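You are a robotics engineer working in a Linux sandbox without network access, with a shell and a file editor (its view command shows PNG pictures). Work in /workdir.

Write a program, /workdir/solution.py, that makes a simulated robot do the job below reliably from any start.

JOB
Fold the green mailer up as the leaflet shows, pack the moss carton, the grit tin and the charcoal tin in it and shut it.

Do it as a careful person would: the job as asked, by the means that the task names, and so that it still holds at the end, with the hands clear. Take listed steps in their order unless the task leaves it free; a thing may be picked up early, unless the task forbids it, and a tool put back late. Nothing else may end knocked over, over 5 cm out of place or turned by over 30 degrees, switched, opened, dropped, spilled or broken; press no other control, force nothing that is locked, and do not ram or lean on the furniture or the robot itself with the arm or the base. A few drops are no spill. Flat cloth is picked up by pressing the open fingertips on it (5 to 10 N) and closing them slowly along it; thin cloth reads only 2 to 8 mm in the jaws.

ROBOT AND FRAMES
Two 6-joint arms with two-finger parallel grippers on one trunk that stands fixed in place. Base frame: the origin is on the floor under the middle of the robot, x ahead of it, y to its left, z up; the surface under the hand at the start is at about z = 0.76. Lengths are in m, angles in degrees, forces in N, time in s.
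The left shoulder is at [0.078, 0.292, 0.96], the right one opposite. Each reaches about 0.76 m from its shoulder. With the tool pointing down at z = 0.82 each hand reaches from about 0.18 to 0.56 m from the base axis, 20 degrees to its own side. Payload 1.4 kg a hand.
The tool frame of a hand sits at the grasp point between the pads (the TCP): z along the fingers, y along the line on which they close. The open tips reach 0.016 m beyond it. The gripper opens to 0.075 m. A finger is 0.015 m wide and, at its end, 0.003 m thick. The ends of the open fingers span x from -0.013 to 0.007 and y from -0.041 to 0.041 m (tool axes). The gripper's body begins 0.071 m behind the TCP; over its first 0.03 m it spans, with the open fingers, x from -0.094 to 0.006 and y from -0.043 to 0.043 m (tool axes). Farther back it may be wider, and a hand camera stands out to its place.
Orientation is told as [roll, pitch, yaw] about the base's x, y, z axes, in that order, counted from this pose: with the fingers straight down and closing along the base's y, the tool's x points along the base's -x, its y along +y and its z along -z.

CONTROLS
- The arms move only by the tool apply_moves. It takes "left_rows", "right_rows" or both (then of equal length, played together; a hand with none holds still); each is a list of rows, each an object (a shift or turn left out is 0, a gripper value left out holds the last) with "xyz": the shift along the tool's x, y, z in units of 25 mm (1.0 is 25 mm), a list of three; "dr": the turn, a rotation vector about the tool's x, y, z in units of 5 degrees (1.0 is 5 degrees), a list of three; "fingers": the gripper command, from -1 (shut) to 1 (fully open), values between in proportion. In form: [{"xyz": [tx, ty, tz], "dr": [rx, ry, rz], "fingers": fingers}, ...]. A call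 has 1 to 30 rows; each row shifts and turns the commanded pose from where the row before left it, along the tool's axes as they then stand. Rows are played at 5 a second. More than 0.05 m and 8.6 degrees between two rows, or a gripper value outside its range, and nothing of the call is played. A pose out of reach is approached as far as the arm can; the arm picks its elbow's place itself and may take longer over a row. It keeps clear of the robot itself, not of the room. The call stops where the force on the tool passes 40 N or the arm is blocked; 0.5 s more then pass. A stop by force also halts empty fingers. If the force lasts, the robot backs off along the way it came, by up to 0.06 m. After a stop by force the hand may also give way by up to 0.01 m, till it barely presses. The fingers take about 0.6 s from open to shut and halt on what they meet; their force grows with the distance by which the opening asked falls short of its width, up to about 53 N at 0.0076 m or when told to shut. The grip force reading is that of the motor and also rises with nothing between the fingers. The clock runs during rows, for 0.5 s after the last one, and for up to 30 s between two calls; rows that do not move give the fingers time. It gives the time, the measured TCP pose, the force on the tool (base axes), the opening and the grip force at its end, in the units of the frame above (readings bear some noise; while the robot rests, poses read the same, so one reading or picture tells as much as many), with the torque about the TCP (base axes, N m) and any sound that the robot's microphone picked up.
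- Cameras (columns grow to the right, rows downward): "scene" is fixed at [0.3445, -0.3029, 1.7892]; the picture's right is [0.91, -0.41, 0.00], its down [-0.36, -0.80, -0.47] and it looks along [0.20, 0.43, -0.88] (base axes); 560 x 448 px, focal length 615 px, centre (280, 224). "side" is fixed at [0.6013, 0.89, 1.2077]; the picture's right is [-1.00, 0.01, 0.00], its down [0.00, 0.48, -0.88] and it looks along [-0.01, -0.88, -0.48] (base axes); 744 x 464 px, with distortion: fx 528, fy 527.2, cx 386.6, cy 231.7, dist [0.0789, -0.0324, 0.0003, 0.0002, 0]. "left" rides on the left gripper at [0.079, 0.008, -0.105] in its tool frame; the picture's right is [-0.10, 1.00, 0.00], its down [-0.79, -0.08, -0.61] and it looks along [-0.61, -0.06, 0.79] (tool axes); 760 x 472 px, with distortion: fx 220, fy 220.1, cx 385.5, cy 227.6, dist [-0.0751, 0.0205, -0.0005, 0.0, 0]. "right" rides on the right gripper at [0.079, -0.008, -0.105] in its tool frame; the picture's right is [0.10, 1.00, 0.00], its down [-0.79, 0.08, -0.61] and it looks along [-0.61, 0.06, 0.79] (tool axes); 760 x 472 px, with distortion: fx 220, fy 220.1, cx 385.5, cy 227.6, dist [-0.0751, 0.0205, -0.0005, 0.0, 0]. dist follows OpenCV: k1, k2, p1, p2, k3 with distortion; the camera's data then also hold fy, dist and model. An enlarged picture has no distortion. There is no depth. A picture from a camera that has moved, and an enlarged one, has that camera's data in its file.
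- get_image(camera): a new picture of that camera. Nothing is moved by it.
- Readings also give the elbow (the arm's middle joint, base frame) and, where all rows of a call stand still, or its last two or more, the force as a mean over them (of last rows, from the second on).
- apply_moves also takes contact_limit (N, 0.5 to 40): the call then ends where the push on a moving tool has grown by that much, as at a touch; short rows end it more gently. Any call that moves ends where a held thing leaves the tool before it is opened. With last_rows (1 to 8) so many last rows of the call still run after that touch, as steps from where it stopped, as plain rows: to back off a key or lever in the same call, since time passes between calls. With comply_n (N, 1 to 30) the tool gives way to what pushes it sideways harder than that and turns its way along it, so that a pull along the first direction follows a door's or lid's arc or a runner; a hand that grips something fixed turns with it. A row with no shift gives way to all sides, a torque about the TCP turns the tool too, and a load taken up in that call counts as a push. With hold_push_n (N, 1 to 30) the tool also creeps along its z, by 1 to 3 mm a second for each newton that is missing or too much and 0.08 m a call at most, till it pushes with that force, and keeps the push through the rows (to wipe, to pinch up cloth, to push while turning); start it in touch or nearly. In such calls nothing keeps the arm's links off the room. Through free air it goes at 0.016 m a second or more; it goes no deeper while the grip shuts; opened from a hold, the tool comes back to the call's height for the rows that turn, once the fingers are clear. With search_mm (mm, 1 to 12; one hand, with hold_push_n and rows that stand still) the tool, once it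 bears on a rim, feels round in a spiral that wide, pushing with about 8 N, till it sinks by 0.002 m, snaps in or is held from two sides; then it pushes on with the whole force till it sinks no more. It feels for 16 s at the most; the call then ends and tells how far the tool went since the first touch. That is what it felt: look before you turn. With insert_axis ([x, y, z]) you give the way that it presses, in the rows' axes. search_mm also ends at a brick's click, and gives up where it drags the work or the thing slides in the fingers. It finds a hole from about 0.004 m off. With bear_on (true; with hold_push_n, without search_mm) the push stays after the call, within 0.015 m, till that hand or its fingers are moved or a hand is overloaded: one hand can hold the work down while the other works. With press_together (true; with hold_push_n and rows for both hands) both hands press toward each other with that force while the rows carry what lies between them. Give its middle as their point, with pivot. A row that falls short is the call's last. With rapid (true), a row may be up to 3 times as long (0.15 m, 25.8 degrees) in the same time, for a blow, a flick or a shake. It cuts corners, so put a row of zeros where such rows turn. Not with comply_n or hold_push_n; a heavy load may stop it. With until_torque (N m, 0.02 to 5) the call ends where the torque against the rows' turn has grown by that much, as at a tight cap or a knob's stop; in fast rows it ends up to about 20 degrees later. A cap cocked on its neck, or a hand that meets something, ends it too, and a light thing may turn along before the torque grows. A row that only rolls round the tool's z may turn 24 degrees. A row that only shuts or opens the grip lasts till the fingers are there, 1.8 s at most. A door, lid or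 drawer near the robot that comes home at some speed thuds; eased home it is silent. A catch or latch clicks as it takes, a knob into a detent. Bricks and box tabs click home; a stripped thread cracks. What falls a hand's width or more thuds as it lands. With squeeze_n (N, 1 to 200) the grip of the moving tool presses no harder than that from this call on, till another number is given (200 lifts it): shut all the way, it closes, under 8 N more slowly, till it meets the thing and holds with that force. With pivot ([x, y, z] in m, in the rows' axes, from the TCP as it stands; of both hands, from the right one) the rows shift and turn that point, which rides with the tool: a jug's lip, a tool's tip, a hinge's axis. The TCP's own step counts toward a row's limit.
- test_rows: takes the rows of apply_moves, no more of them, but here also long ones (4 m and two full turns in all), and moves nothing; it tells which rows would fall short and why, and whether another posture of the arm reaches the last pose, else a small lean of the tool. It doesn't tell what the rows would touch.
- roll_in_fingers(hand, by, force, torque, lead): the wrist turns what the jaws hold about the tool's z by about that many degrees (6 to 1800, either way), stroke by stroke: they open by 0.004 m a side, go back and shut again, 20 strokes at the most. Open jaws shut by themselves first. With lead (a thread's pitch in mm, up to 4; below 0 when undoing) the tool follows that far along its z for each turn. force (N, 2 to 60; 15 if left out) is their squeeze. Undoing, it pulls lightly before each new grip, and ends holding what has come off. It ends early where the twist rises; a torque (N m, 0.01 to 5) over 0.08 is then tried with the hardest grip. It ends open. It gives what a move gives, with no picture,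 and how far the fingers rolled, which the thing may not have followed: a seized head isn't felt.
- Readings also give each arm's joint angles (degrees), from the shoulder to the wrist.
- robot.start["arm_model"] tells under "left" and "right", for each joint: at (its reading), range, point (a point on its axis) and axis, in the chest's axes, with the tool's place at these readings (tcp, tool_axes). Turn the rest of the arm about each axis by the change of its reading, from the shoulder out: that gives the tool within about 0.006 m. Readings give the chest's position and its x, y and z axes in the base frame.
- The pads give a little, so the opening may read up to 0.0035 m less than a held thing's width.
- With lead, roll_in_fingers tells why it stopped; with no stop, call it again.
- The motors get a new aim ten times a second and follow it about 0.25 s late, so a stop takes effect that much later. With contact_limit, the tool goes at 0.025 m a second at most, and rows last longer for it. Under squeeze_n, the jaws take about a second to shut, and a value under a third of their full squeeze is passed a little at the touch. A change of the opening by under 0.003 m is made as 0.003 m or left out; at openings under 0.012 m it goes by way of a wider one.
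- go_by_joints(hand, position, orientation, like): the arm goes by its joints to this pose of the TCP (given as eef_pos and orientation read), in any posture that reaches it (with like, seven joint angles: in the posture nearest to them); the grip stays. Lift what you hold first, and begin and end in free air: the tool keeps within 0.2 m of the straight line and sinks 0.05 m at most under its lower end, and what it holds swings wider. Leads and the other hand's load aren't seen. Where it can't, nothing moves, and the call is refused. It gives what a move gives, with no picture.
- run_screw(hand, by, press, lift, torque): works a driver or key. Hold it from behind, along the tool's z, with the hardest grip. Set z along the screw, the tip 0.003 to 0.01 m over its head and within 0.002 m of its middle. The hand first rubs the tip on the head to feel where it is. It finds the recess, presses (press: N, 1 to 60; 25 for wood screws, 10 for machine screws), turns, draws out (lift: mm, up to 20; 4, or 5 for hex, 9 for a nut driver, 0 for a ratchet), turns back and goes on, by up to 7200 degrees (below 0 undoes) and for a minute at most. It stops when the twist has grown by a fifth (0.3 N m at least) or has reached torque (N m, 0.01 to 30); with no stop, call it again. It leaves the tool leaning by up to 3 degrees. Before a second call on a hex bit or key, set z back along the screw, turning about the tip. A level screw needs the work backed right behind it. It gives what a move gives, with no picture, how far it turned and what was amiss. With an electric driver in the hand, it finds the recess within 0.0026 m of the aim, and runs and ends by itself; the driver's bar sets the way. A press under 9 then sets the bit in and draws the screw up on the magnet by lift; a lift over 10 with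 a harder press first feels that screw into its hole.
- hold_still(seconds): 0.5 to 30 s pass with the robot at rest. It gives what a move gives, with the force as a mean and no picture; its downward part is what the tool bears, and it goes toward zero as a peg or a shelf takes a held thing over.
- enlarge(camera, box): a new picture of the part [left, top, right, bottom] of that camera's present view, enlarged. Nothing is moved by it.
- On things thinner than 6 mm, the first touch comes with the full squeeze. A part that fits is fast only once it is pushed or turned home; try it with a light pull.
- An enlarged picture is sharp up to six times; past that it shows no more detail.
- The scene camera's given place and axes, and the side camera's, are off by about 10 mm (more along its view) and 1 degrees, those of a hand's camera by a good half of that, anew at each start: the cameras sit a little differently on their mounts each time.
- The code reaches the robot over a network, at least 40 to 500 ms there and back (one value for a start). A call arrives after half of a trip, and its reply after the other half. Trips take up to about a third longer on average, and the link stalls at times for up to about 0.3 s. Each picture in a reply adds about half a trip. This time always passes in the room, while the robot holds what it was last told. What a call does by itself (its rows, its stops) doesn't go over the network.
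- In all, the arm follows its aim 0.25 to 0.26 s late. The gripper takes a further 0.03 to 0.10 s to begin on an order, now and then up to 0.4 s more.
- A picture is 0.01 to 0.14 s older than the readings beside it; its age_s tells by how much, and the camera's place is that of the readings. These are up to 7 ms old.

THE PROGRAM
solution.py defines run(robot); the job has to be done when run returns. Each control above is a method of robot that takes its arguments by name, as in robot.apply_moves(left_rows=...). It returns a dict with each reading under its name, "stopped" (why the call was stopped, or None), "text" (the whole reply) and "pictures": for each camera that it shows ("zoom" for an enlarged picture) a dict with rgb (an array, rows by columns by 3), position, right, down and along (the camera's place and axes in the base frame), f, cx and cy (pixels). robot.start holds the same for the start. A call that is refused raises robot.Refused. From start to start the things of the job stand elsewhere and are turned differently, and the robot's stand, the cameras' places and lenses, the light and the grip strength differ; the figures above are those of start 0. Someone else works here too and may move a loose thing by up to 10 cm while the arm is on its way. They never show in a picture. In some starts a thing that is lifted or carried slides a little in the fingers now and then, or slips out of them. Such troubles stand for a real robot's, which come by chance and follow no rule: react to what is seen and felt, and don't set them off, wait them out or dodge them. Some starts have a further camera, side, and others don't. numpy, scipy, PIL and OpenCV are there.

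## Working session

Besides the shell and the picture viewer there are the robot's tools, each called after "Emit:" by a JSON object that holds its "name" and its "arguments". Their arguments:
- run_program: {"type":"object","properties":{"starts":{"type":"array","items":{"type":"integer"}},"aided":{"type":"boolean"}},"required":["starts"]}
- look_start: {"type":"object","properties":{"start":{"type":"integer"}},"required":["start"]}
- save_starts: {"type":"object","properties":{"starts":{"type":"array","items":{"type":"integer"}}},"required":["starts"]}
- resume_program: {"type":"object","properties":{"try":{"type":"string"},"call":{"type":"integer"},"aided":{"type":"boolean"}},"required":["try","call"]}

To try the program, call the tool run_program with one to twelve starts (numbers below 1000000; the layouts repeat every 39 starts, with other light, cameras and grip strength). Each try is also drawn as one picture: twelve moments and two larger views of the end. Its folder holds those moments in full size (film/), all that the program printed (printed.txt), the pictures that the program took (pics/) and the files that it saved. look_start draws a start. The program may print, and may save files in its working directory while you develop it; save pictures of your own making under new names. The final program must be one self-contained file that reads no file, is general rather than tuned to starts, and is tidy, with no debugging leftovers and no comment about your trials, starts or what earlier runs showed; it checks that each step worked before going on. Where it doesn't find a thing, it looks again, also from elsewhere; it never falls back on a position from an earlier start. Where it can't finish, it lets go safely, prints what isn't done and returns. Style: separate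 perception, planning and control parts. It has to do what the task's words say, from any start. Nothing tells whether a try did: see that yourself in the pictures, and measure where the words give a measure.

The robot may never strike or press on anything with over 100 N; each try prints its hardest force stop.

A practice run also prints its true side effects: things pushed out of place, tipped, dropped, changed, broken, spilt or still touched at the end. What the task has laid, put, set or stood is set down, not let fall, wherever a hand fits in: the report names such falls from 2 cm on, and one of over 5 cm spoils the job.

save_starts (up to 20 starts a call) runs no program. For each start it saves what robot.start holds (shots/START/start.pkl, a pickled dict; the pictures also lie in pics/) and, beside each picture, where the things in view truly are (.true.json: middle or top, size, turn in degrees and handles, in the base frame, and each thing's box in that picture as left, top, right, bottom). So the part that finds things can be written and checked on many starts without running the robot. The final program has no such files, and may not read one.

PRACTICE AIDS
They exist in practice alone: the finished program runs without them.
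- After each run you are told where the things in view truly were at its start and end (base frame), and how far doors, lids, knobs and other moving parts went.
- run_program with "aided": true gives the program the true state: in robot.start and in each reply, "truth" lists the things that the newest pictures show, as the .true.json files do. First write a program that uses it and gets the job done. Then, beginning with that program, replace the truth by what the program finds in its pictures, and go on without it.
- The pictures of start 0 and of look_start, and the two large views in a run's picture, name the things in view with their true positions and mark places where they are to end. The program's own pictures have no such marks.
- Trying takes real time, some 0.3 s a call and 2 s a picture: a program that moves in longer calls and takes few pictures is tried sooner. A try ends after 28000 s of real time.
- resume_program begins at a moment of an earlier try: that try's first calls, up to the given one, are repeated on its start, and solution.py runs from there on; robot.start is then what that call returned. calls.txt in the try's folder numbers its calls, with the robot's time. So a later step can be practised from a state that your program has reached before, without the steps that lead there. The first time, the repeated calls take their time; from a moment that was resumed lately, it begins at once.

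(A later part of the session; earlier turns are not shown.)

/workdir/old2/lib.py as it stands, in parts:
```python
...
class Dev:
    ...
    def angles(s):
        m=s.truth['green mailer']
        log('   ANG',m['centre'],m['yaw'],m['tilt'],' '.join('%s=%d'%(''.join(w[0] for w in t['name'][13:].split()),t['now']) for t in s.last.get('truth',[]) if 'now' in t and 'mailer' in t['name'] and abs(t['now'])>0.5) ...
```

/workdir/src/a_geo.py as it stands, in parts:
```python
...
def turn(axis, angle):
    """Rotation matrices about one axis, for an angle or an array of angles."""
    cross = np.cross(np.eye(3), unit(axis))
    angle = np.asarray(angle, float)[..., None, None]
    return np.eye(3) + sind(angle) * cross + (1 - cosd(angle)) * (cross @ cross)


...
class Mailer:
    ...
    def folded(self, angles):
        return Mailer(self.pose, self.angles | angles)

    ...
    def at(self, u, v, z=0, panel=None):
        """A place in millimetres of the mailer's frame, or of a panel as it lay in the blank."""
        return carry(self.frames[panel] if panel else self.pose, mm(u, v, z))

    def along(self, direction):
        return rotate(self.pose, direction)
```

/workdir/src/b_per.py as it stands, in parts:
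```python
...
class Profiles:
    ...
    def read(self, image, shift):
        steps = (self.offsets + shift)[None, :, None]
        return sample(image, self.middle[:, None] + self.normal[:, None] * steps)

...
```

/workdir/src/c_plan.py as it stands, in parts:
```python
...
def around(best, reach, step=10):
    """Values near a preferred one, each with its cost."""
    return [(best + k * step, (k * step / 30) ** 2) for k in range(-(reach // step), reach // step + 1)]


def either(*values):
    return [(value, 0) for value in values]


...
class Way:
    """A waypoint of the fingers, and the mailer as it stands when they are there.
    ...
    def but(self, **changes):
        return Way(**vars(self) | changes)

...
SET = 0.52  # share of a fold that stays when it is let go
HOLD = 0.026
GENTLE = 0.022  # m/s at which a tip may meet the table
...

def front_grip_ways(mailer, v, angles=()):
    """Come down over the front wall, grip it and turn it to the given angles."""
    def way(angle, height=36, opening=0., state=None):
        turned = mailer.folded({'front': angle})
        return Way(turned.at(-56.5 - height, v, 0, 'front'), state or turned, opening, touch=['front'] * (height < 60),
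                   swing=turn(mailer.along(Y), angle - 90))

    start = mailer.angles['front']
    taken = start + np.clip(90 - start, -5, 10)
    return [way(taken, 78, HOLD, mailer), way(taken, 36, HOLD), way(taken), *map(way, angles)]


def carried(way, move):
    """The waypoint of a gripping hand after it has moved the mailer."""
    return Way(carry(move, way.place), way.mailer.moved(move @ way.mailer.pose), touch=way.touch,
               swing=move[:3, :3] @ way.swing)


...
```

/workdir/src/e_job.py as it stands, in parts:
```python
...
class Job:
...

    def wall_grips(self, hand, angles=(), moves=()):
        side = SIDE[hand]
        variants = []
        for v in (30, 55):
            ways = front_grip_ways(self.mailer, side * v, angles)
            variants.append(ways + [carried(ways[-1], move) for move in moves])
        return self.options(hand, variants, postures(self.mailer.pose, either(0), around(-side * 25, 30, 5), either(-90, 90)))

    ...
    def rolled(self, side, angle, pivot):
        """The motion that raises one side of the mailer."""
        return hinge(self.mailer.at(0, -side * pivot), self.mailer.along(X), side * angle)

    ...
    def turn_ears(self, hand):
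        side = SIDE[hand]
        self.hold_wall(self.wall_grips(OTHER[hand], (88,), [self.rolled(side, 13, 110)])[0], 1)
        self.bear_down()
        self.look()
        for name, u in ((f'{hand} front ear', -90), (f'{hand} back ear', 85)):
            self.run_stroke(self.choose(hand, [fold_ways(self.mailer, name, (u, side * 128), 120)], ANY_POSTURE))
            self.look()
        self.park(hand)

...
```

```bash
cd /workdir && cat dev.py fake.py mk pr load.py fall
```

```text
# ---- dev hooks ----
import pickle,io,base64,zlib,traceback,time
np.set_printoptions(suppress=True,linewidth=220,precision=1)
_log=open('log.txt','a')
def log(*a): print(*a,file=_log,flush=True)
SHORT={'front wall':'front','back wall':'back','lid':'lid','tuck flap':'tuck'}
for _h in SIDE:
    for _a,_b in (('front ear',)*2,('back ear',)*2,('outer wall','outer'),('wall top','top'),('inner wall','inner'),('lid wing','wing')): SHORT[f'{_h} {_a}']=f'{_h} {_b}'
def ab(n): return ''.join(w[0] for w in n.split()) if ' ' in n else n[:2].upper()
def show(A): return ' '.join('%s=%.0f'%(ab(n),a) for n,a in A.items() if abs(a)>=1.5)
class Spy:
    def __init__(s,r,n=0): s.r=r; s.n=n; s.start=r.start; s.Refused=r.Refused; s.truth={}; s.t=0; s.pic=None; s.note(r.start)
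    def note(s,x):
        for t in x.get('truth',[]): s.truth[t['name']]=t
        s.t=x.get('time_s',s.t)
        if x.get('pictures'): s.pic=list(x['pictures'].values())[0]
    def __getattr__(s,name):
        def f(**k):
            x=getattr(s.r,name)(**k); s.n+=1; s.note(x)
            if name=='apply_moves':
                for l in x['text'].split('\n'):
                    if not l.startswith(('left_','right_','time_s','chest','left joints','right joints')): log('   TXT',s.n,l[:200])
            return x
        return f
class Pk(pickle.Pickler):
    def persistent_id(s,o):
        if isinstance(o,Spy): return '@robot'
        if isinstance(o,type) and globals().get(o.__name__) is o: return o.__name__
class Un(pickle.Unpickler):
    def persistent_load(s,p): return s.robot if p=='@robot' else globals()[p]
_follow=Hands.follow
def follow(s,*st,**k):
    try: _follow(s,*st,**k)
    finally:
        if VERBOSE:
            for x in st:
                w=x.ways[-1]; B=inverse(w.mailer.pose)
                log('   %d %s'%(s.robot.n,x.hand[0]),np.round(carry(B,w.place)*1000),'err',rotate(B,s.tip(x.hand,w.point)-carry(x.poses[-1],w.point))*1000,'P',rotate(B,s.force(x.hand,w.point)),'op %.1f'%(1000*s.width(x.hand)))
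Hands.follow=follow
class DevJob(Job):
    def true_mailer(s):
        R=s.hands.robot; t=R.truth.get('green mailer')
        pose=s.gauge@on_table(*t['centre'][:2],t['yaw']+90) if t else s.mailer.pose
        A={SHORT[n[13:]]:t['now'] for n,t in R.truth.items() if n[13:] in SHORT and 'now' in t}
        return Mailer(pose,s.mailer.angles|A),[ab(n) for n in s.mailer.angles if n not in A],t
    def survey(s):
        R=s.hands.robot; Job.survey(s); t=R.truth['green mailer']
        s.gauge=s.mailer.pose@inverse(on_table(*t['centre'][:2],t['yaw']+90))
        a,b=(np.array(R.truth[n]['centre'][:2]) for n in('grit tin','charcoal tin')); r=s.planner.room
        s.planner.room=Room(*find_table(s.hands.view('scene')),s.gauge@on_table(*(a+b)/2,np.degrees(np.arctan2(*(b-a)[::-1]))))
        log('misfit %.2f'%s.misfit,'gauge',difference(on_table(*t['centre'][:2],t['yaw']+90),s.mailer.pose)*[1e3,1e3,1e3,1,1,1],'table %.3f %.3f'%(s.planner.room.front,s.planner.room.left))
    def look(s,*a,**k):
        R=s.hands.robot; R.truth={}; V={}
        c=View(s.scene_pic).pixels(s.mailer.at(40,0,60)); x,y=np.clip(c,[110,88],[450,360]).astype(int).tolist()
        for n,box in (('scene',[x-110,y-88,x+110,y+88]),('left',None),('right',None)):
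            v=s.hands.view(n,box); V[n]=(R.pic,v.pose,v.blockers)
        m,missing,t=s.true_mailer()
        pickle.dump(dict(call=R.n,views=V,truth=(m.pose,m.angles),expected=(s.mailer.pose,s.mailer.angles),missing=missing,raw=R.truth),open('looks.pkl','ab'))
        log('%d %.0fs LOOK'%(R.n,R.t),np.round(m.pose[:2,3]*1000),'%.0f'%yaw_of(m.pose),'tilt',t and t['tilt'],show(m.angles),'?'+','.join(missing) if missing else '')
        s.mailer=m
def run(robot):
    spy=Spy(robot)
    if CHECK:
        u=Un(io.BytesIO(zlib.decompress(base64.b64decode(CHECK)))); u.robot=spy; job,done,spy.n=u.load(); steps=DevJob.STEPS[DevJob.STEPS.index(done)+1:]
    else: job=DevJob(spy); steps=DevJob.STEPS; job.scene_pic=robot.start['pictures']['scene']
    for name in steps:
        log('==',name,spy.n,'%.0fs'%spy.t)
        try: getattr(job,name)()
        except Exception as e:
            log('FAILED',repr(e),[f.name for f in traceback.extract_tb(e.__traceback__)][1:] if isinstance(e,Trouble) else traceback.format_exc()[-600:])
            job.look(); break
        job.hands.reading={k:v for k,v in job.hands.reading.items() if k not in('pictures','truth')}
        with open(f'ck_{name}_{spy.n}.pkl','wb') as f: Pk(f).dump((job,name,spy.n))
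        if name==LAST: break
def peek(s,tag,hand,point=TIP,B=None):
    R=s.hands.robot; R.truth={}; c=View(s.scene_pic).pixels(s.mailer.at(-20,0,30)); x,y=np.clip(c,[80,64],[480,384]).astype(int).tolist()
    s.hands.view('scene',[x-80,y-64,x+80,y+64]); m,_,t=s.true_mailer(); I=inverse(B if B is not None else s.mailer.pose); r=s.hands.reading
    log(R.n,tag,'tip',carry(I,s.hands.tip(hand,point))*1000,'P',rotate(I,s.hands.force(hand,point)),'op %.1f g %.1f'%(r[hand+'_opening']*1000,r[hand+'_gripper_force']),'box',(I@m.pose)[:2,3]*1000,'%.0f'%yaw_of(I@m.pose),show(m.angles))
    return m
# offline kinematic stand-in: python3 fake.py START [first step]
import sys,pickle,time,traceback
exec(''.join(open(f'src/{f}.py').read() for f in ('a_geo','b_per','c_plan','d_ctl','e_job')))
from scipy.spatial.transform import Rotation as Rot
np.set_printoptions(suppress=True,linewidth=200,precision=1)
L=pickle.load(open('layouts.pkl','rb')); V='-v' in sys.argv
def angles_of(R,m):
    R=m.pose[:3,:3].T@R@Arm.DOWN; a=Rot.from_matrix(R).as_euler('YXZ',degrees=True); return np.round([-a[0],a[1],a[2]]).astype(int).tolist()
class FakeHands(Hands):
    t=0
    def put(s,h,T,op):
        e=Rot.from_matrix(T[:3,:3]@Arm.DOWN).as_euler('xyz',degrees=True); s.reading=dict(s.reading); s.reading.update({h+'_orientation':e,h+'_eef_pos':T[:3,3],h+'_opening':op})
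    def play(s,steps,rest=2,**o):
        s.t+=.2*(max(map(len,steps.values()))+rest)+.8
        for h,a in steps.items():
            for q,op in a:
                T=s.arms[h].forward(q); d=difference(s.aim[h],T); assert norm(d[:3])<.05 and norm(d[3:])<8.6,d
                s.aim[h]=T; s.opening[h]=op
            s.put(h,T,op)
    def follow(s,*st,**k):
        Hands.follow(s,*st,**k)
        for x in st: a=s.arms[x.hand]; q=a.joints_at(x.poses[-1]); s.put(x.hand,a.forward(q-a.SAG*sum(a.torques(q,-x.ways[-1].push))),x.ways[-1].opening)
class FakeJob(Job):
    def look(s,*a,**k): pass
    def survey(s):
        for h in SIDE: s.park(h)
        s.mailer=Mailer(s.lay['blank']); s.planner.room=Room(s.lay['front'],s.lay['left'],s.lay['tray'])
    def approach(s,st):
        if V: print('    ',st.hand[0],np.round(carry(inverse(s.mailer.pose),st.ways[1].place)*1000),angles_of(st.rotation,s.mailer),'m %.1f'%(st.margin*1000))
        s.worst=min(s.worst,st.margin); Job.approach(s,st)
def explain(p,hand,ways,choices,other=None):
    arm=p.arms[hand]; R=choices[0]; T={}
    for i,w in enumerate(ways):
        P=w.poses(R); q=arm.joints_at(P); T[i,'reach']=np.minimum(arm.leeway(arm.motor_aim(P,w.push,w.point)),arm.leeway(q))/1000-.005
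        q=np.nan_to_num(q); c,r=arm.balls(q,w.opening); need=r+p.keep
        for n,b in zip(['table','beam','bench','rtab','leaf','tray'],[p.room.table]+p.room.around+p.room.on_tray):
            T[i,n]=(b.gaps(c)-need)[:,FINGERS if 'table' in w.touch and n in('table','tray') else 0:].min(1)
        for n,f in w.mailer.frames.items():
            l=(c-f[:3,3])@f[:3,:3]; g=np.hypot(np.maximum(PANELS[n].outside(l),0),l[...,2])-CARD/2-need
            if n not in w.touch: T[i,n+'/f']=g[:,:FINGERS].min(1)
            T[i,n]=g[:,FINGERS:].min(1)
        if other is not None: T[i,'arm']=sphere_gaps(c,r,*other)-p.APART
    K=list(T); M=np.array([T[k] for k in K]); b=M.min(0).argmax()
    return 'best %s: '%angles_of(R[b],ways[0].mailer)+' '.join('%d:%s=%.0f'%(*K[i],M[i,b]*1000) for i in np.argsort(M[:,b])[:6])
_st=Planner.strokes; CALLS=[]
def strokes(p,*a):
    CALLS.append(a); return _st(p,*a)
Planner.strokes=strokes
class R:
    def hold_still(s,seconds): j.hands.t+=seconds; return j.hands.reading
def peek(*a): pass
for st in map(int,sys.argv[1].split(',')):
    r=R(); r.start=pickle.load(open(f'shots/{st}/start.pkl','rb')); j=FakeJob(r); j.hands.__class__=FakeHands; j.lay=L[st]; out=[]
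    for name in j.STEPS:
        t=time.time(); j.worst=.099
        if V: print(name)
        try: getattr(j,name)()
        except Trouble as e:
            out.append(f'{name} FAILED {e} @{[f.lineno and f.name for f in traceback.extract_tb(sys.exc_info()[2])][1:]}')
            if V or '-e' in sys.argv:
                for a in CALLS[-int(sys.argv[-1]) if sys.argv[-1].isdigit() else -2:]: print('  !',a[0],explain(j.planner,*a))
            break
        out.append('%s %.0f/%.0fs'%(name,j.worst*1000,time.time()-t))
    print(st,np.round(j.mailer.pose[:2,3]*1000),'%.0fs'%j.hands.t,' '.join(out),flush=True)
#!/usr/bin/env python3
# ./mk LAST [run-prefix done-step] [-q]   (dev build)   |   ./mk final
import sys,glob,base64,zlib,os
a=[x for x in sys.argv[1:] if x!='-q']; s=''.join(open(f).read() for f in sorted(glob.glob('src/*.py')))
if a[0]!='final':
    ck=''
    if len(a)>2:
        f=glob.glob(f'runs/{a[1]}*/ck_{a[2]}_[0-9]*.pkl')[0]; ck=base64.b64encode(zlib.compress(open(f,'rb').read())).decode(); print(f)
    s+=f'\nLAST={a[0]!r}\nVERBOSE={"-q" not in sys.argv}\nCHECK={ck!r}\n'+open('dev.py').read()+(open('exp.py').read() if os.path.exists('exp.py') else '')
compile(s,'solution.py','exec'); open('solution.py','w').write(s)
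#!/bin/bash
d=$(ls -d runs/${1}* | tail -1); echo $d; cat $d/log.txt $d/printed.txt | grep -v "stops so far" | tr -s ' ' | cut -c1-260
# offline: from load import *; job=load('019_start9','lay_out')
import sys,pickle,glob,io,os
_src=''.join(open(f).read() for f in sorted(glob.glob('/workdir/src/*.py')))
LAST='';VERBOSE=False;CHECK=''
exec(_src+open('/workdir/dev.py').read().replace("open('log.txt','a')","sys.stdout"))
class _R:
    start={}; Refused=Exception
def load(run,step):
    f=glob.glob(f'/workdir/runs/{run}*/ck_{step}_[0-9]*.pkl')[0]; u=Un(open(f,'rb')); u.robot=Spy(_R()); return u.load()[0]
#!/bin/bash
export OMP_NUM_THREADS=1
(python3 fake.py 0,2,4,6,8,10,12,14,16,18,20,22,24 "$@" > f1.txt & python3 fake.py 1,3,5,7,9,11,13,15,17,19,21,23 "$@" > f2.txt; wait); cat f1.txt f2.txt | sed 's/survey [0-9/s]* //; s/\/[0-9]*s//g; s/\([a-z]\)[a-z]*_\([a-z]\)[a-z]* \(-\?[0-9]\)/\1\2\3/g' | cut -c1-250
```

```bash
cd /workdir && cat src/b_per.py
```

```text
# ======================================================================================
# Perception
# ======================================================================================

def sample(image, pixels):
    """Bilinear samples at a two-dimensional array of pixels."""
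    pixels = pixels.astype(np.float32)
    return cv2.remap(image, pixels[..., 0], pixels[..., 1], cv2.INTER_LINEAR,
                     borderMode=cv2.BORDER_REPLICATE)


class View:
    """A picture with its camera's pose, and the spheres of the arms that may hide things in it."""

    def __init__(self, picture):
        self.rgb = cv2.GaussianBlur(picture['rgb'].astype(np.float32), (0, 0), 0.7)
        self.focal = np.array([picture['f'], picture.get('fy', picture['f'])])
        self.centre = np.array([picture['cx'], picture['cy']]) - 0.5
        self.lens = np.asarray(picture.get('dist', np.zeros(5)), float)
        left, _, right = np.linalg.svd(np.stack([picture[k] for k in ('right', 'down', 'along')], 1))
        self.pose = frame(left @ right, picture['position'])
        self.blockers = np.zeros((0, 3)), np.zeros(0)
        red, green, blue = np.moveaxis(self.rgb, 2, 0)
        self.excess = green - red
        self.greenness = np.log((green + 8) / (red + 8))
        self.light = np.log(self.rgb.max(2) + 60)

    def pixels(self, points, pose=None):
        pose = self.pose if pose is None else pose
        local = (points - pose[:3, 3]) @ pose[:3, :3]
        ray = np.clip(local[..., :2] / np.maximum(local[..., 2:], 1e-3), -4, 4)
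        x, y, square = ray[..., :1], ray[..., 1:], (ray ** 2).sum(-1, keepdims=True)
        k1, k2, p1, p2, k3 = self.lens
        skew = np.concatenate([2 * p1 * x * y + p2 * (square + 2 * x * x),
                               2 * p2 * x * y + p1 * (square + 2 * y * y)], -1)
        bent = ray * (1 + square * (k1 + square * (k2 + square * k3))) + skew
        return bent * self.focal + self.centre

    def framed(self, pixels, border=4):
        size = np.array(self.rgb.shape[1::-1])
        return ((pixels > border) & (pixels < size - 1 - border)).all(-1)

    def sees(self, points, pose=None):
        """Which points lie in the picture with no arm in front of them."""
        pose = self.pose if pose is None else pose
        rays = points - pose[:3, 3]
        centres, radii = self.blockers[0] - pose[:3, 3], self.blockers[1]
        along = unit(rays) @ centres.T
        beside = np.sqrt(np.maximum((centres ** 2).sum(1) - along ** 2, 0))
        hidden = (beside < radii + 0.004) & (along > 0.045) & (along < norm(rays)[..., None])
        return self.framed(self.pixels(points, pose)) & ~hidden.any(-1)

    def from_above(self, xs, ys, height=TABLE):
        """The picture laid on a level plane (rows along x), and where that is in the picture."""
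        grid = np.stack([*np.meshgrid(xs, ys, indexing='ij'), np.full((len(xs), len(ys)), height)], -1)
        pixels = self.pixels(grid)
        return sample(self.rgb, pixels), self.framed(pixels, 1)


def seek_steps(strength, offsets, radius):
    """The offset and strength of the likeliest step on each of several profiles."""
    peaks = (strength >= np.roll(strength, 1, 1)) & (strength >= np.roll(strength, -1, 1))
    peaks[:, [0, -1]] = False
    score = peaks * strength * np.exp(-(offsets / radius) ** 2)
    rows, best = np.arange(len(score)), np.clip(score.argmax(1), 1, len(offsets) - 2)
    before, at, after = (strength[rows, best + k] for k in (-1, 0, 1))
    fine = np.clip((before - after) / (2 * (before - 2 * at + after) - 1e-9), -1, 1)
    return offsets[best] + fine * (offsets[1] - offsets[0]), np.where(score.max(1) > 0, at, 0)


class Profiles:
    """Lines across edges in a picture, running from the inside out."""

    def __init__(self, view, pose, points, tangents, outward, radius):
        self.middle = view.pixels(points, pose)
        along = unit(view.pixels(points + 1e-3 * tangents, pose) - self.middle)
        out = view.pixels(points + 1e-3 * outward, pose) - self.middle
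        normal = along[:, ::-1] * [-1, 1]
        self.normal = normal * np.where((normal * out).sum(1) < 0, -1, 1)[:, None]
        self.offsets = np.arange(-radius - 1, radius + 1.1, 0.5)
        self.radius = radius

    def read(self, image, shift):
        steps = (self.offsets + shift)[None, :, None]
        return sample(image, self.middle[:, None] + self.normal[:, None] * steps)

    def fall(self, image):
        return self.read(image, -1) - self.read(image, 1)

    def best(self, strength):
        """Pixels of the likeliest steps, and their strength."""
        offset, height = seek_steps(strength, self.offsets, self.radius)
        return self.middle + self.normal * offset[:, None], height


def align(match, spread, radii, start=None):
    """Fit parameters with Gaussian priors to edges that are sought ever closer to the model.

    match(x, radius) finds the edges and returns a function that gives the model's distances
    from them in pixels. Returns the parameters, their information matrix and the distances.
    """
    spread = np.asarray(spread, float)
    x = np.zeros(len(spread)) if start is None else start
    for radius in radii:
        distances = match(x, radius)
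        misses = distances(x)
        slopes = np.stack([distances(x + step) - misses for step in np.diag(spread * 1e-3)], 1) * 1e3
        scale, change = max(0.8, radius / 5), np.zeros(len(x))
        for _ in range(8):
            weights = 1 / (1 + ((misses + slopes @ change) / scale) ** 2) / (2 * scale) ** 2
            information = slopes.T @ (slopes * weights[:, None]) + np.eye(len(x))
            change = -np.linalg.solve(information, slopes.T @ (weights * misses) + x / spread)
        x = x + change * spread
    return x, information / np.outer(spread, spread), distances(x)


class Edges:
    """Points along the outlines of the mailer's panels, as they lie in the blank."""

    def __init__(self, spacing=0.006):
        rows = []
        for index, (name, panel) in enumerate(PANELS.items()):
            for start, end, normal in zip(panel.outline, np.roll(panel.outline, -1, 0), panel.normals):
                count = max(1, round(norm(end - start) / spacing))
                for share in (np.arange(count) + 0.5) / count:
                    point = start + (end - start) * share
                    notch = name == 'front' and abs(point[1]) < 0.014 and point[0] < -0.1
                    tab = abs(point[1]) > 0.225 and 0.015 < abs(point[0]) < 0.044
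                    joined = any(other.outside(point + 0.0006 * normal) < 0 for other in PANELS.values())
                    if not (notch or tab):
                        rows.append((index, joined, *point, *normal))
        for u, side, (v, way) in itertools.product((-36, -29.5, -23, 23, 29.5, 36), (1, -1),
                                                   ((84.3, 1), (88.9, -1))):
            rows.append((0, False, *mm(u, side * v, 0), 0, side * way, 0))
        rows = np.array(rows, float)
        self.panel, self.cut = rows[:, 0].astype(int), rows[:, 1] == 0
        self.points, self.normals = rows[:, 2:5], rows[:, 5:]

    def placed(self, mailer, eye):
        """Places, tangents and outward normals on the faces that are turned to the eye."""
        frames = np.array(list(mailer.frames.values()))[self.panel]
        points, faces = carry(frames, self.points), frames[:, :3, 2]
        normals = rotate(frames, self.normals)
        lift = np.sign(((eye - points) * faces).sum(1))[:, None] * faces * CARD / 2
        return points + lift, np.cross(faces, normals), normals


EDGES = Edges()


def card_border(view, profiles):
    """Where green card gives way to something else."""
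    inside, beyond = profiles.read(view.greenness, -2.5), profiles.read(view.greenness, 1)
    fits = (inside > 0.2) & (beyond < 0.25)
    if profiles.radius > 6:
        fits &= profiles.read(view.greenness, 5) < 0.15
    pixels, strength = profiles.best(profiles.fall(view.excess) * fits)
    return pixels, (strength > 8) & view.framed(pixels)


def camera_from_blank(view, blank, spread, radii=(36, 24, 14, 8, 5, 3, 3)):
    """The camera's pose that a picture of the flat blank gives, its information and the fit."""
    points, tangents, normals = (a[EDGES.cut] for a in EDGES.placed(blank, view.pose[:3, 3]))

    def match(x, radius):
        pose = view.pose @ motion(x)
        profiles = Profiles(view, pose, points, tangents, normals, radius)
        pixels, found = card_border(view, profiles)
        found &= view.sees(points, pose)
        return lambda y: ((view.pixels(points[found], view.pose @ motion(y)) - pixels[found])
                          * profiles.normal[found]).sum(1)

    x, information, misses = align(match, spread, radii)
    pose = view.pose @ motion(x)
    return pose, information, (abs(misses) < 1.2).sum() / max(60, view.sees(points, pose).sum())


def green_from_above(view, xs, ys):
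    """A map of the table: 1 where it is green, -1 where it is wood, 0 where that is not seen."""
    rgb, framed = view.from_above(xs, ys)
    greenness = np.log((rgb[..., 1] + 8) / (rgb[..., 0] + 8))
    green = (greenness > 0.22) & (rgb[..., 1] > rgb[..., 2])
    return (framed * (1.0 * green - (greenness < -0.15))).astype(np.float32)


def find_blank(views):
    """The flat blank's rough pose by its outline, and the share of it that is seen as green."""
    cell, half = 0.005, 62
    xs, ys = np.arange(-0.15, 1.0, cell), np.arange(-0.55, 0.8, cell)
    table = np.clip(sum(green_from_above(view, xs, ys) for view in views), -1, 1)
    best = (-np.inf, None)
    for yaw in range(-180, 180, 3):
        shape = np.zeros((2 * half + 1,) * 2, np.uint8)
        for panel in PANELS.values():
            corners = rotate(turn(Z, yaw), panel.outline)[:, 1::-1] / cell + half
            cv2.fillConvexPoly(shape, np.round(corners * 16).astype(np.int32), 1, shift=4)
        template = 2.0 * shape - cv2.dilate(shape, np.ones((7, 7), np.uint8))
        scores = cv2.matchTemplate(table, template.astype(np.float32), cv2.TM_CCORR)
        i, j = np.unravel_index(scores.argmax(), scores.shape)
        best = max(best, (scores[i, j] / shape.sum(), (xs[i + half], ys[j + half], yaw)))
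    return Mailer(on_table(*best[1])), best[0]


def finger_edges(opening):
    """Points, tangents and outward normals along the fingers' outline as the hand camera sees it."""
    corners = mm([8.8, 18.45, -45], [8.3, 6.4, -15.5], [7.8, 1.8, 12.1], [5.7, 0, 14.4],
                 [-6, 0, 14.4], [-29.2, 0, -17])
    rows = []
    for side in (1, -1):
        line = (corners + [0, opening / 2, 0]) * [1, side, 1]
        for i, (count, out) in enumerate(((12, side * Y), (10, side * Y), (2, Z + X), (4, -side * Y),
                                          (8, -side * Y))):
            rows += [(*(line[i] + (line[i + 1] - line[i]) * k / (count + 1)),
                      *unit(line[i + 1] - line[i]), *out) for k in range(1, count + 1)]
    return np.split(np.array(rows), 3, 1)


MOUNT_SPREAD = np.r_[[0.006] * 3, [0.7] * 3]


def mount_from_fingers(views, seat):
    """The hand camera's shift from its nominal seat, by the open fingers in its pictures."""
    points, tangents, normals = finger_edges(WIDE)

    def match(x, radius):
        found = []
        for view in views:
            profiles = Profiles(view, seat @ motion(x), points, tangents, normals, radius)
            dark = profiles.read(view.light, -2) < np.log(60 + 85)
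            pixels, strength = profiles.best(-profiles.fall(view.light) * dark)
            found.append((pixels, profiles.normal * (strength > 0.1)[:, None]))
        return lambda y: np.concatenate([
            ((views[0].pixels(points, seat @ motion(y)) - pixels) * normal).sum(1)
            for pixels, normal in found])

    x, information, _ = align(match, MOUNT_SPREAD, (20, 14, 9, 6, 4, 3, 2))
    return x, information / len(views)


def whitener(information, repeatability):
    return np.linalg.cholesky(np.linalg.inv(np.linalg.inv(information) + np.diag(repeatability) ** 2)).T


def calibrate(arms, sightings, mounts, seats, blank):
    """Set the arms' joint offsets, base and camera mount, and return the blank's pose.

    A sighting is (hand, tool pose as read, camera pose as seen against the blank, information).
    """
    spread = np.r_[[2.5] * 6, [0.007] * 3, [0.4] * 3, MOUNT_SPREAD]
    spread = np.r_[spread, spread, 0.05, 0.05, 10]
    weights = [whitener(s[3], [0.0007] * 3 + [0.15] * 3) for s in sightings]
    mount_weights = {h: whitener(m[1], [0.0005] * 3 + [0.1] * 3) for h, m in mounts.items()}

    def adopt(x):
        for hand, part in zip(arms, x[:36].reshape(2, 18)):
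            foot = frame(place=arms[hand].pivots[0])
            arms[hand].offsets = part[:6]
            arms[hand].base = foot @ motion(part[6:12]) @ inverse(foot)
            arms[hand].mount = seats[hand] @ motion(part[12:])
        return blank.pose @ frame(turn(Z, x[38]), [x[36], x[37], 0])

    def misses(scaled):
        x = scaled * spread
        shift = adopt(x) @ inverse(blank.pose)
        rows = [scaled]
        for hand, part in zip(arms, x[:36].reshape(2, 18)):
            rows.append(mount_weights[hand] @ (part[12:] - mounts[hand][0]))
            mine = [i for i, sighting in enumerate(sightings) if sighting[0] == hand]
            cameras = arms[hand].true_pose(np.array([sightings[i][1] for i in mine])) @ arms[hand].mount
            rows += [weights[i] @ difference(shift @ sightings[i][2], camera)
                     for i, camera in zip(mine, cameras)]
        return np.concatenate(rows)

    fit = least_squares(misses, np.zeros(len(spread)), loss='soft_l1', f_scale=2, max_nfev=25)
    return Mailer(adopt(fit.x * spread)), np.sqrt(np.mean(fit.fun ** 2))


def chroma(rgb):
    logs = np.log(rgb + 8)
    return np.stack([logs[..., 1] - logs[..., 0], logs[..., 2] - logs[..., 1]], -1)


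def find_table(view):
    """The x of the table's front edge and the y of its left edge."""
    cell = 0.004
    xs, ys = np.arange(0.08, 0.75, cell), np.arange(-0.65, 0.85, cell)
    rgb, framed = view.from_above(xs, ys)
    colour, light = chroma(rgb), np.log(rgb[..., 0] + 8)
    warm = framed & (colour[..., 0] < -0.15) & (xs[:, None] > 0.4) & (abs(ys - 0.1) < 0.35)
    wood = (norm(colour - np.median(colour[warm], 0)) < 0.12) & (light > np.median(light[warm]) - 0.9)

    def border(axis, way):
        """Where wood ends in a marked step, going one way along an axis."""
        inner, outer = (np.roll(light, k * way, axis) for k in (2, -2))
        ends = ~np.roll(wood, -2 * way, axis) | (abs(inner - outer) > 0.25)
        return np.roll(wood, 2 * way, axis) & np.roll(framed, -3 * way, axis) & ends

    def middle_of_peak(scores, places, low, high):
        scores = np.convolve(scores, np.ones(4), 'same')
        return places[np.argmax(scores * (places > low) * (places < high))]

    front = middle_of_peak(border(0, -1)[:, abs(ys - 0.1) < 0.45].sum(1), xs, 0.1, 0.45)
    rows = xs > front + 0.02
    sides = border(1, 1)[rows].sum(0) + np.roll(border(1, -1)[rows].sum(0), round(TABLE_WIDTH / cell))
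    return front, middle_of_peak(sides, ys, 0.35, 0.75)
```

```bash
cd /workdir && export OMP_NUM_THREADS=1 && python3 fake.py 22,9 -v 3
```

```text
survey
lay_out
     l [ 0. -0.  8.] [0, 0, 4] m 20.7
raise_front
     l [-51.  28.   8.] [3, 0, -90] m 13.4
     r [12. -0.  8.] [-8, 29, 6] m 14.2
     l [-130.   50.    2.] [22, -20, 90] m 9.4
set_out
     r [-59. -30.  37.] [0, 25, 90] m 12.5
raise_back
     r [-57. -30.  37.] [0, 25, 90] m 15.0
     l [190. 105.   9.] [20, -45, -30] m 3.6
     r [ 20. -20.   8.] [37, 18, 12] m 6.1
finish_back
     r [ -15. -145.    8.] [-5, 30, 0] m 8.2
     l [156. 105.  76.] [10, -50, 15] m 8.7
left_ears
     r [-57. -30.  37.] [0, 25, 90] m 15.0
     l [-59. 128.  35.] [-1, -30, 48] m 1.7
     l [ 68. 128.  28.] [-1, -30, 78] m 1.8
right_ears
     l [-57.  30.  37.] [0, -25, -90] m 15.9
     r [ -59. -128.   35.] [12, 28, -45] m 1.7
     r [  68. -128.   28.] [1, 30, -72] m 1.7
right_side
     r [ -10. -200.    9.] [0, 50, 0] m 8.0
right_over
  ! right best [5, 10, 0]: 8:arm=-8 7:arm=-7 11:tuck=-7 10:tuck=-5 9:tuck=0 9:arm=2
  ! right best [10, 10, 0]: 8:arm=-6 7:arm=-6 11:tuck=2 9:arm=3 10:tuck=5 6:arm=5
  ! right best [15, 10, 0]: 7:arm=-4 8:arm=-4 9:arm=5 9:right back ear/f=6 11:right wing/f=6 10:right back ear/f=6
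22 [410.  75.] 282s survey 99/0s lay_out 21/1s raise_front 9/2s set_out 13/0s raise_back 4/1s finish_back 8/1s left_ears 2/1s right_ears 2/1s right_side 8/0s right_over FAILED the right hand cannot get at the mailer @['right_over', 'roll_over', 'choose', 'options']
survey
lay_out
     l [0. 0. 8.] [0, 0, 1] m 20.7
raise_front
     r [12.  0.  8.] [-9, 39, 4] m 10.7
     l [-130.   50.   -9.] [19, -10, 90] m 9.6
set_out
     r [-59. -30.  37.] [0, 25, 90] m 12.5
raise_back
     r [-57. -30.  37.] [0, 25, 90] m 15.0
     l [190. 105.   9.] [10, -45, -15] m 6.0
     r [ 20. -20.   8.] [21, 22, 74] m 6.1
finish_back
     r [ -15. -145.    8.] [-5, 30, 0] m 8.2
     l [156. 105.  76.] [10, -60, 0] m 8.2
left_ears
     r [-57. -30.  37.] [0, 25, 90] m 15.0
     l [-59. 128.  35.] [-1, -30, 48] m 1.7
     l [ 68. 128.  28.] [-1, -30, 78] m 1.8
right_ears
     l [-57.  30.  37.] [0, -25, -90] m 15.9
     r [ -59. -128.   35.] [12, 28, -45] m 1.7
     r [  68. -128.   28.] [1, 30, -72] m 1.7
right_side
     r [  10. -200.    9.] [0, 45, 0] m 4.1
right_over
  ! right best [5, 10, 0]: 8:arm=-8 7:arm=-7 11:tuck=-6 10:tuck=-3 9:tuck=2 9:arm=2
  ! right best [10, 10, 0]: 8:arm=-6 7:arm=-6 9:arm=3 11:tuck=3 6:arm=5 10:tuck=6
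  ! right best [15, 10, 0]: 7:arm=-4 8:arm=-4 9:arm=5 9:right back ear/f=6 11:right wing/f=6 10:right back ear/f=6
9 [410. 105.] 264s survey 99/0s lay_out 21/1s raise_front 10/1s set_out 13/0s raise_back 6/1s finish_back 8/1s left_ears 2/1s right_ears 2/1s right_side 4/0s right_over FAILED the right hand cannot get at the mailer @['right_over', 'roll_over', 'choose', 'options']
```

```bash
cd /workdir && export OMP_NUM_THREADS=1 && python3 - <<'E'
import re
p='src/e_job.py'; s=open(p).read()
s=s.replace("def wall_grips(self, hand, angles=(), moves=()):","def wall_grips(self, hand, angles=(), moves=(), spots=(30, 55), slant=25):")
s=s.replace("        for v in (30, 55):\n            ways = front_grip_ways","        for v in spots:\n            ways = front_grip_ways")
s=s.replace("around(-side * 25, 30, 5), either(-90, 90)))","around(-side * slant, 30, 5), either(-90, 90)))")
s=s.replace("[self.rolled(side, 13, 110)])[0], 1)","[self.rolled(side, 13, 110)], (45, 30), 32)[0], 1)")
open(p,'w').write(s)
E
python3 fake.py 22,9 -v 3 | tail -8; ./mk right_over 024_start22 lay_out
```

```text
right_side
     r [  10. -200.    9.] [0, 45, 0] m 4.1
right_over
     r [ -10. -186.   83.] [25, 5, 0] m 6.1
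  ! right best [30, 10, 0]: 9:right front ear/f=6 10:right front ear/f=6 11:right front ear/f=7 8:right front ear/f=7 11:front/f=11 8:arm=13
  ! right best [30, 10, 0]: 9:right front ear/f=7 11:right front ear/f=7 10:right front ear/f=7 11:right back ear/f=7 10:right back ear/f=8 8:right front ear/f=9
  ! right best [25, 5, 0]: 11:right back ear/f=6 11:right front ear/f=6 10:right back ear/f=7 9:right back ear/f=7 10:right front ear/f=8 8:right back ear/f=10
9 [410. 105.] 291s survey 99/0s lay_out 21/1s raise_front 10/1s set_out 13/0s raise_back 6/1s finish_back 8/1s left_ears 2/1s right_ears 2/1s right_side 4/0s right_over FAILED the right hand finds no free way @['right_over', 'roll_over', 'park', 'go']
runs/024_start22/ck_lay_out_36.pkl
```

Emit:
{"name": "resume_program", "arguments": {"try": "024_start22", "call": 36, "aided": true}}

```text
start 22: the program ran to its end; ended at 217 s after 59 calls; force stops 0; side effects: refill right side is still touched; picture: runs/029_start22/film.png
truly, at the start (base frame, m): green mailer middle [0.377, 0.072, 0.721], turned -94.0 degrees; moss carton middle [0.384, -0.323, 0.736], turned 15.0 degrees; green mailer inside top [0.381, 0.072, 0.723], turned -94.0 degrees; grit tin middle [0.359, -0.245, 0.735], turned 23.0 degrees; charcoal tin middle [0.409, -0.401, 0.736], turned 22.0 degrees; green mailer right front ear middle [0.281, -0.036, 0.721], turned to -0.0 degrees (shut 90.0, open 0.0); green mailer front wall middle [0.288, 0.079, 0.721], turned to 0.0 degrees (shut 90.0, open 0.0); goods tray middle [0.384, -0.323, 0.725], turned 18.0 degrees; green mailer right outer wall middle [0.368, -0.054, 0.721], turned to -0.0 degrees (shut 90.0, open 0.0); green mailer right wall top middle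 [0.365, -0.089, 0.721], turned to 0.0 degrees (shut 90.0, open 0.0); green mailer right inner wall middle [0.362, -0.124, 0.721], turned to 0.0 degrees (shut 90.0, open 0.0); green mailer right back ear middle [0.456, -0.049, 0.721], turned to 0.0 degrees (shut 90.0, open 0.0); green mailer left front ear middle [0.298, 0.193, 0.721], turned to -0.0 degrees (shut 90.0, open 0.0); green mailer back wall middle [0.466, 0.065, 0.721], turned to -0.0 degrees (shut 90.0, open 0.0); green mailer left outer wall middle [0.386, 0.198, 0.721], turned to -0.0 degrees (shut 90.0, open 0.0); green mailer left wall top middle [0.389, 0.234, 0.721], turned to 0.0 degrees (shut 90.0, open 0.0)
truly, at the end (base frame, m): green mailer middle [0.454, 0.066, 0.721], turned -87.0 degrees; moss carton middle [0.384, -0.323, 0.736], turned 15.0 degrees; green mailer inside top [0.458, 0.067, 0.723], turned -87.0 degrees; grit tin middle [0.359, -0.245, 0.735], turned 23.0 degrees; charcoal tin middle [0.409, -0.401, 0.736], turned 22.0 degrees; green mailer right wall top middle [0.462, -0.095, 0.721], turned to 1.1 degrees (shut 90.0, open 0.0); green mailer right outer wall middle [0.46, -0.059, 0.721], turned to -0.1 degrees (shut 90.0, open 0.0); green mailer right inner wall middle [0.464, -0.13, 0.723], turned to 1.2 degrees (shut 90.0, open 0.0); green mailer right front ear middle [0.387, -0.052, 0.748], turned to -0.1 degrees (shut 90.0, open 0.0); green mailer left lid wing middle [0.625, 0.181, 0.722], turned to 0.9 degrees (shut 90.0, open 0.0); green mailer left back ear middle [0.536, 0.186, 0.722], turned to 0.0 degrees (shut 90.0, open 0.0); green mailer right back ear middle [0.547, -0.044, 0.722], turned to 0.5 degrees (shut 90.0, open 0.0); green mailer lid middle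 [0.63, 0.075, 0.722], turned to -0.0 degrees (shut 90.0, open 0.0); green mailer front wall middle [0.381, 0.063, 0.749], turned to 59.9 degrees (shut 90.0, open 0.0); green mailer back wall middle [0.543, 0.071, 0.722], turned to 0.0 degrees (shut 90.0, open 0.0); green mailer left outer wall middle [0.447, 0.192, 0.722], turned to 0.1 degrees (shut 90.0, open 0.0)
truly, parts that move: green mailer right front ear turns from 90 (shut) to 0 (open) degrees: -0 at the start, -0.1 to 0.2 on the way, -0.1 at the end; green mailer front wall turns from 90 (shut) to 0 (open) degrees: 0 at the start, 0 to 129.9 on the way, 59.9 at the end; green mailer right outer wall turns from 90 (shut) to 0 (open) degrees: -0 at the start, -0.1 to 2.6 on the way, -0.1 at the end; green mailer right wall top turns from 90 (shut) to 0 (open) degrees: 0 at the start, -0.1 to 3.6 on the way, 1.1 at the end; green mailer right inner wall turns from 90 (shut) to 0 (open) degrees: 0 at the start, 0 to 2.7 on the way, 1.2 at the end; green mailer right back ear turns from 90 (shut) to 0 (open) degrees: 0 at the start, 0 to 0.6 on the way, 0.5 at the end; green mailer left front ear turns from 90 (shut) to 0 (open) degrees: -0 at the start, -0 to -0 on the way, 0 at the end; green mailer back wall turns from 90 (shut) to 0 (open) degrees: -0 at the start, -0.9 to 0.1 on the way, 0 at the end
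```

```bash
cd /workdir && ./pr 029
```

```text
runs/029_start22
== raise_front 36 72s
 38 l [-65. 28. 3.] err [-3.9 1.5 -0.2] P [ -1. 0.4 -24.9] op 74.7
 40 l [-39. 28. -3.] err [-1.5 1.6 2.5] P [ -0.7 0.3 -23.8] op 68.0
 41 l [-51. 28. 33.] err [-1. 1. -2.9] P [ 0. -0.2 0.6] op 75.0
44 94s LOOK [404. 77.] -4 tilt 0 FR=9 ?LI,TU,lw,ri,rw
 47 r [12. 0. 3.] err [ 3.9 -2.5 3. ] P [ -1.1 0.1 -22.9] op 0.0
 50 l [-22. 50. 42.] err [-11.8 -2. 0.3] P [ 3.4 -0.3 -2.2] op 55.3
 51 l [-22. 50. 42.] err [-17. -3.8 -3.4] P [2.9 1.7 0.4] op 55.3
 53 l [-86. 50. 53.] err [-1.1 0.6 0.1] P [ 0.4 -0.9 -1.5] op 55.0
56 144s LOOK [405. 77.] -4 tilt 0 FR=77 ?TU,li,lw,ri,rw
 58 r [12. 0. 3.] err [ 1.5 -1.5 -0.2] P [-0.2 0.9 -1.1] op 0.0
 59 r [12. 0. 23.] err [ 0.4 -2. -5.6] P [-0.2 0.4 -0.4] op 0.0
== set_out 59 152s
 62 r [-58. -30. 37.] err [ 4.4 11. 15.1] P [ 1.4 1.4 -7.6] op 26.0
 64 r [-58. -30. 37.] err [1.2 8.2 7.9] P [ 0.6 -0.3 -2.3] op 0.0
67 163s LOOK [460. 94.] 6 tilt 1 FR=39 ?LI,TU,li,lw,rw
 68 r [-58. -30. 37.] err [1.6 7. 6.2] P [ 0.6 -0.2 -2.4] op 26.0
 69 r [-61. -30. 79.] err [-2.6 2. -3. ] P [ 0.3 -0.4 0.5] op 26.0
== raise_back 69 166s
 71 r [-80. -55. 29.] err [-1.2 -0.1 0.5] P [ 1.8 0.7 -1.8] op 26.0
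 73 r [-80. -55. 29.] err [-1.6 -0.5 -1.1] P [ 1.2 0.5 -0.7] op 2.2
 75 r [-80. -55. 29.] err [-0.2 -0.5 -1.6] P [ 1.9 0.9 -2.4] op 2.2
 76 l [190. 103. -32.] err [ 7.3 11.1 2.4] P [-0.3 -2. -0.7] op 0.0
 77 r [-80. -55. 29.] err [-0.1 -6.9 -2.2] P [-0.8 0.6 1.2] op 2.2
 78 r [-80. -55. 29.] err [ 1.1 -3.8 -0.4] P [-0.2 0.7 0.5] op 26.2
 79 r [-107. -55. 61.] err [ 2.7 1.7 -1.3] P [-2.2 -0.6 3. ] op 26.2
 81 r [ 20. -20. 3.] err [-3.3 -0.6 2.6] P [ 1.3 0.3 -17.2] op 0.0
 82 l [ 77. 105. 131.] err [-5.5 -0.4 -2.3] P [ 0.4 -0.7 -0.9] op 0.0
 83 l [ 77. 105. 131.] err [-6.2 -0.9 1. ] P [ 0.1 -0.3 -0.5] op 0.0
 85 l [179. 105. 51.] err [-0.7 -2.1 3.3] P [-0.5 0.7 0.3] op 0.0
 86 r [ 20. -20. 3.] err [0.5 1.9 2. ] P [ 1.3 0.6 -2.5] op 0.0
 87 r [ 20. -20. 23.] err [-0.9 -0.3 -5.7] P [ 0.2 0.1 -0.1] op 0.0
90 208s LOOK [461. 73.] 3 tilt 0 FR=60 ?TU,li,rt,ri,rw
== finish_back 90 208s
 92 r [ -15. -145. 3.] err [ 1.9 -1.2 1.1] P [ -0.4 0.4 -16.6] op 0.0
FAILED Trouble('the left hand cannot get at the mailer') ['finish_back', 'choose', 'options']
95 216s LOOK [461. 73.] 3 tilt 0 FR=60 ?TU,lfe,lt,li,rw
```

View /workdir/runs/029_start22/film.png

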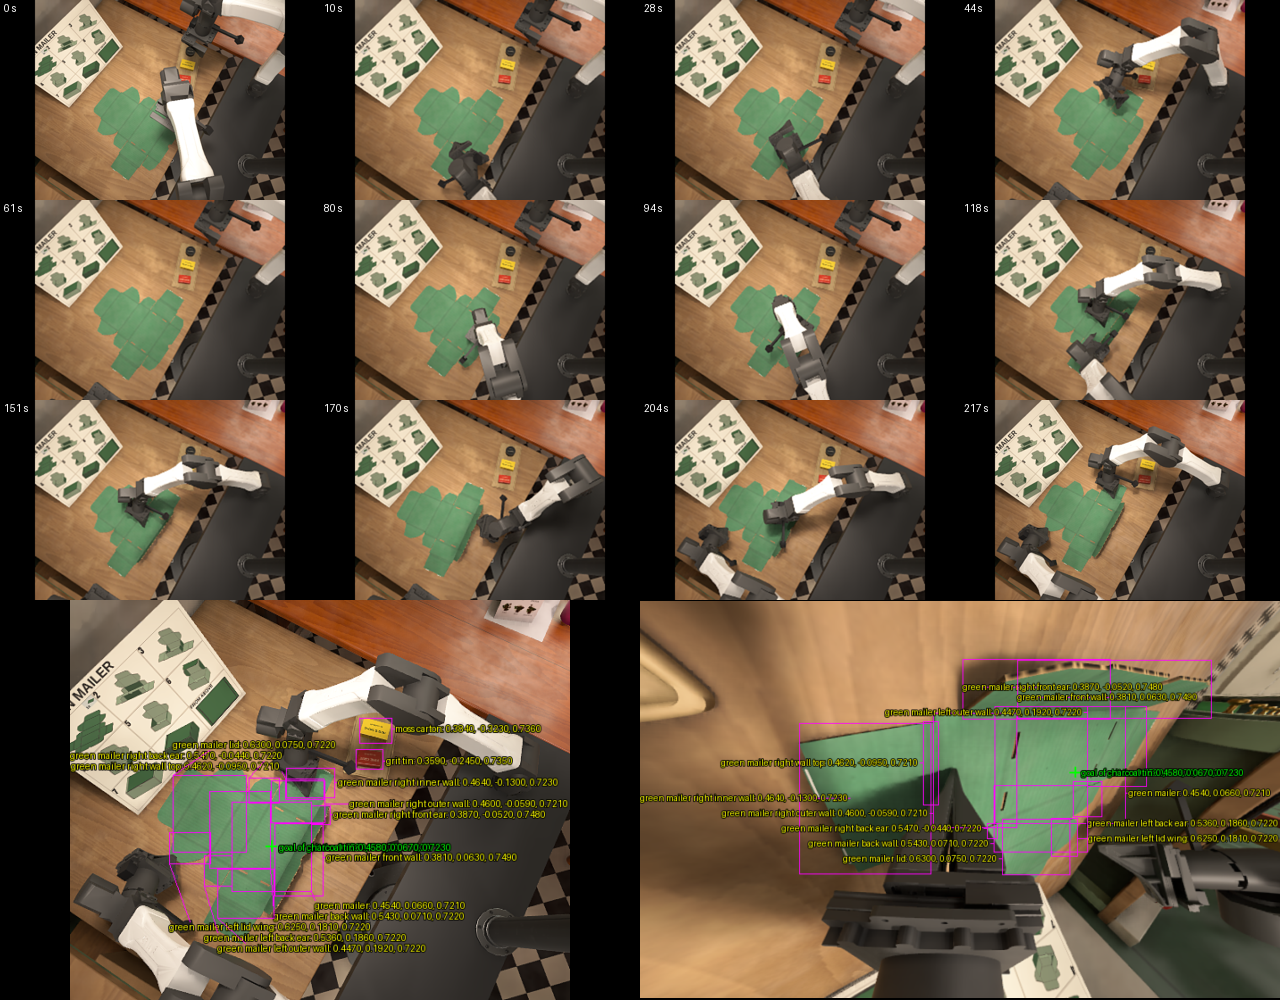

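```bash
cd /workdir && export OMP_NUM_THREADS=1 && python3 - <<'E'
p='src/c_plan.py'; s=open(p).read()
old=s[s.index("def front_grip_ways"):s.index("def carried")]
new='''def front_grip_ways(mailer, v, angles=()):
    """Come down over the front wall, grip it and turn it to the given angles."""
    def way(angle, slant=0., height=36, opening=0.):
        turned = mailer.folded({'front': angle})
        return Way(turned.at(-56.5 - height, v, 0, 'front'), turned, opening, touch=['front'],
                   swing=turn(mailer.along(Y), angle + slant - 90))

    start = mailer.angles['front']
    slant = np.clip(90 - start, -5, 8)
    over = way(start, slant, 64, HOLD)
    return [over.but(place=over.place + 0.015 * Z, touch=()), way(start, slant, 36, HOLD), way(start + slant),
            *map(way, angles)]


'''
s=s.replace(old,new).replace("HOLD = 0.026","HOLD = 0.032")
open(p,'w').write(s)
E
python3 fake.py 22,9 -v 3 | grep -v '^  !' | tail -32; ls runs/029_start22; ./mk right_over 029_start22 raise_front
```

```text
     r [ -10. -200.    9.] [0, 50, 0] m 8.0
right_over
     r [ -10. -186.   83.] [25, 5, 0] m 6.1
22 [410.  75.] 309s survey 99/0s lay_out 21/1s raise_front 9/2s set_out 19/0s raise_back 4/1s finish_back 8/1s left_ears 2/1s right_ears 2/1s right_side 8/0s right_over FAILED the right hand finds no free way @['right_over', 'roll_over', 'park', 'go']
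survey
lay_out
     l [0. 0. 8.] [0, 0, 1] m 20.7
raise_front
     r [12.  0.  8.] [-9, 39, 4] m 10.7
     l [-130.   50.   -9.] [19, -10, 90] m 9.6
set_out
     r [-65. -30.  37.] [0, 25, 90] m 19.3
raise_back
     r [-60. -30.  37.] [0, 25, 90] m 20.4
     l [190. 105.   9.] [10, -45, -15] m 6.0
     r [ 20. -20.   8.] [21, 22, 74] m 6.4
finish_back
     r [ -15. -145.    8.] [-5, 30, 0] m 8.2
     l [156. 105.  76.] [10, -60, 0] m 8.2
left_ears
     r [-60. -45.  37.] [0, 32, 90] m 10.6
     l [-59. 128.  35.] [-3, -15, 48] m 1.6
     l [ 68. 128.  28.] [-1, -30, 78] m 1.8
right_ears
     l [-58.  45.  37.] [0, -32, -90] m 10.6
     r [ -59. -128.   35.] [3, 15, -42] m 1.5
     r [  68. -128.   28.] [1, 30, -72] m 1.7
right_side
     r [  10. -200.    9.] [0, 45, 0] m 4.1
right_over
     r [ -10. -186.   83.] [25, 5, 0] m 6.1
9 [410. 105.] 291s survey 99/0s lay_out 21/1s raise_front 10/1s set_out 19/0s raise_back 6/1s finish_back 8/1s left_ears 2/1s right_ears 2/1s right_side 4/0s right_over FAILED the right hand finds no free way @['right_over', 'roll_over', 'park', 'go']
calls.txt
ck_raise_back_90.pkl
ck_raise_front_59.pkl
ck_set_out_69.pkl
film
film.png
log.txt
looks.pkl
pics
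printed.txt
solution.py
runs/029_start22/ck_raise_front_59.pkl
```

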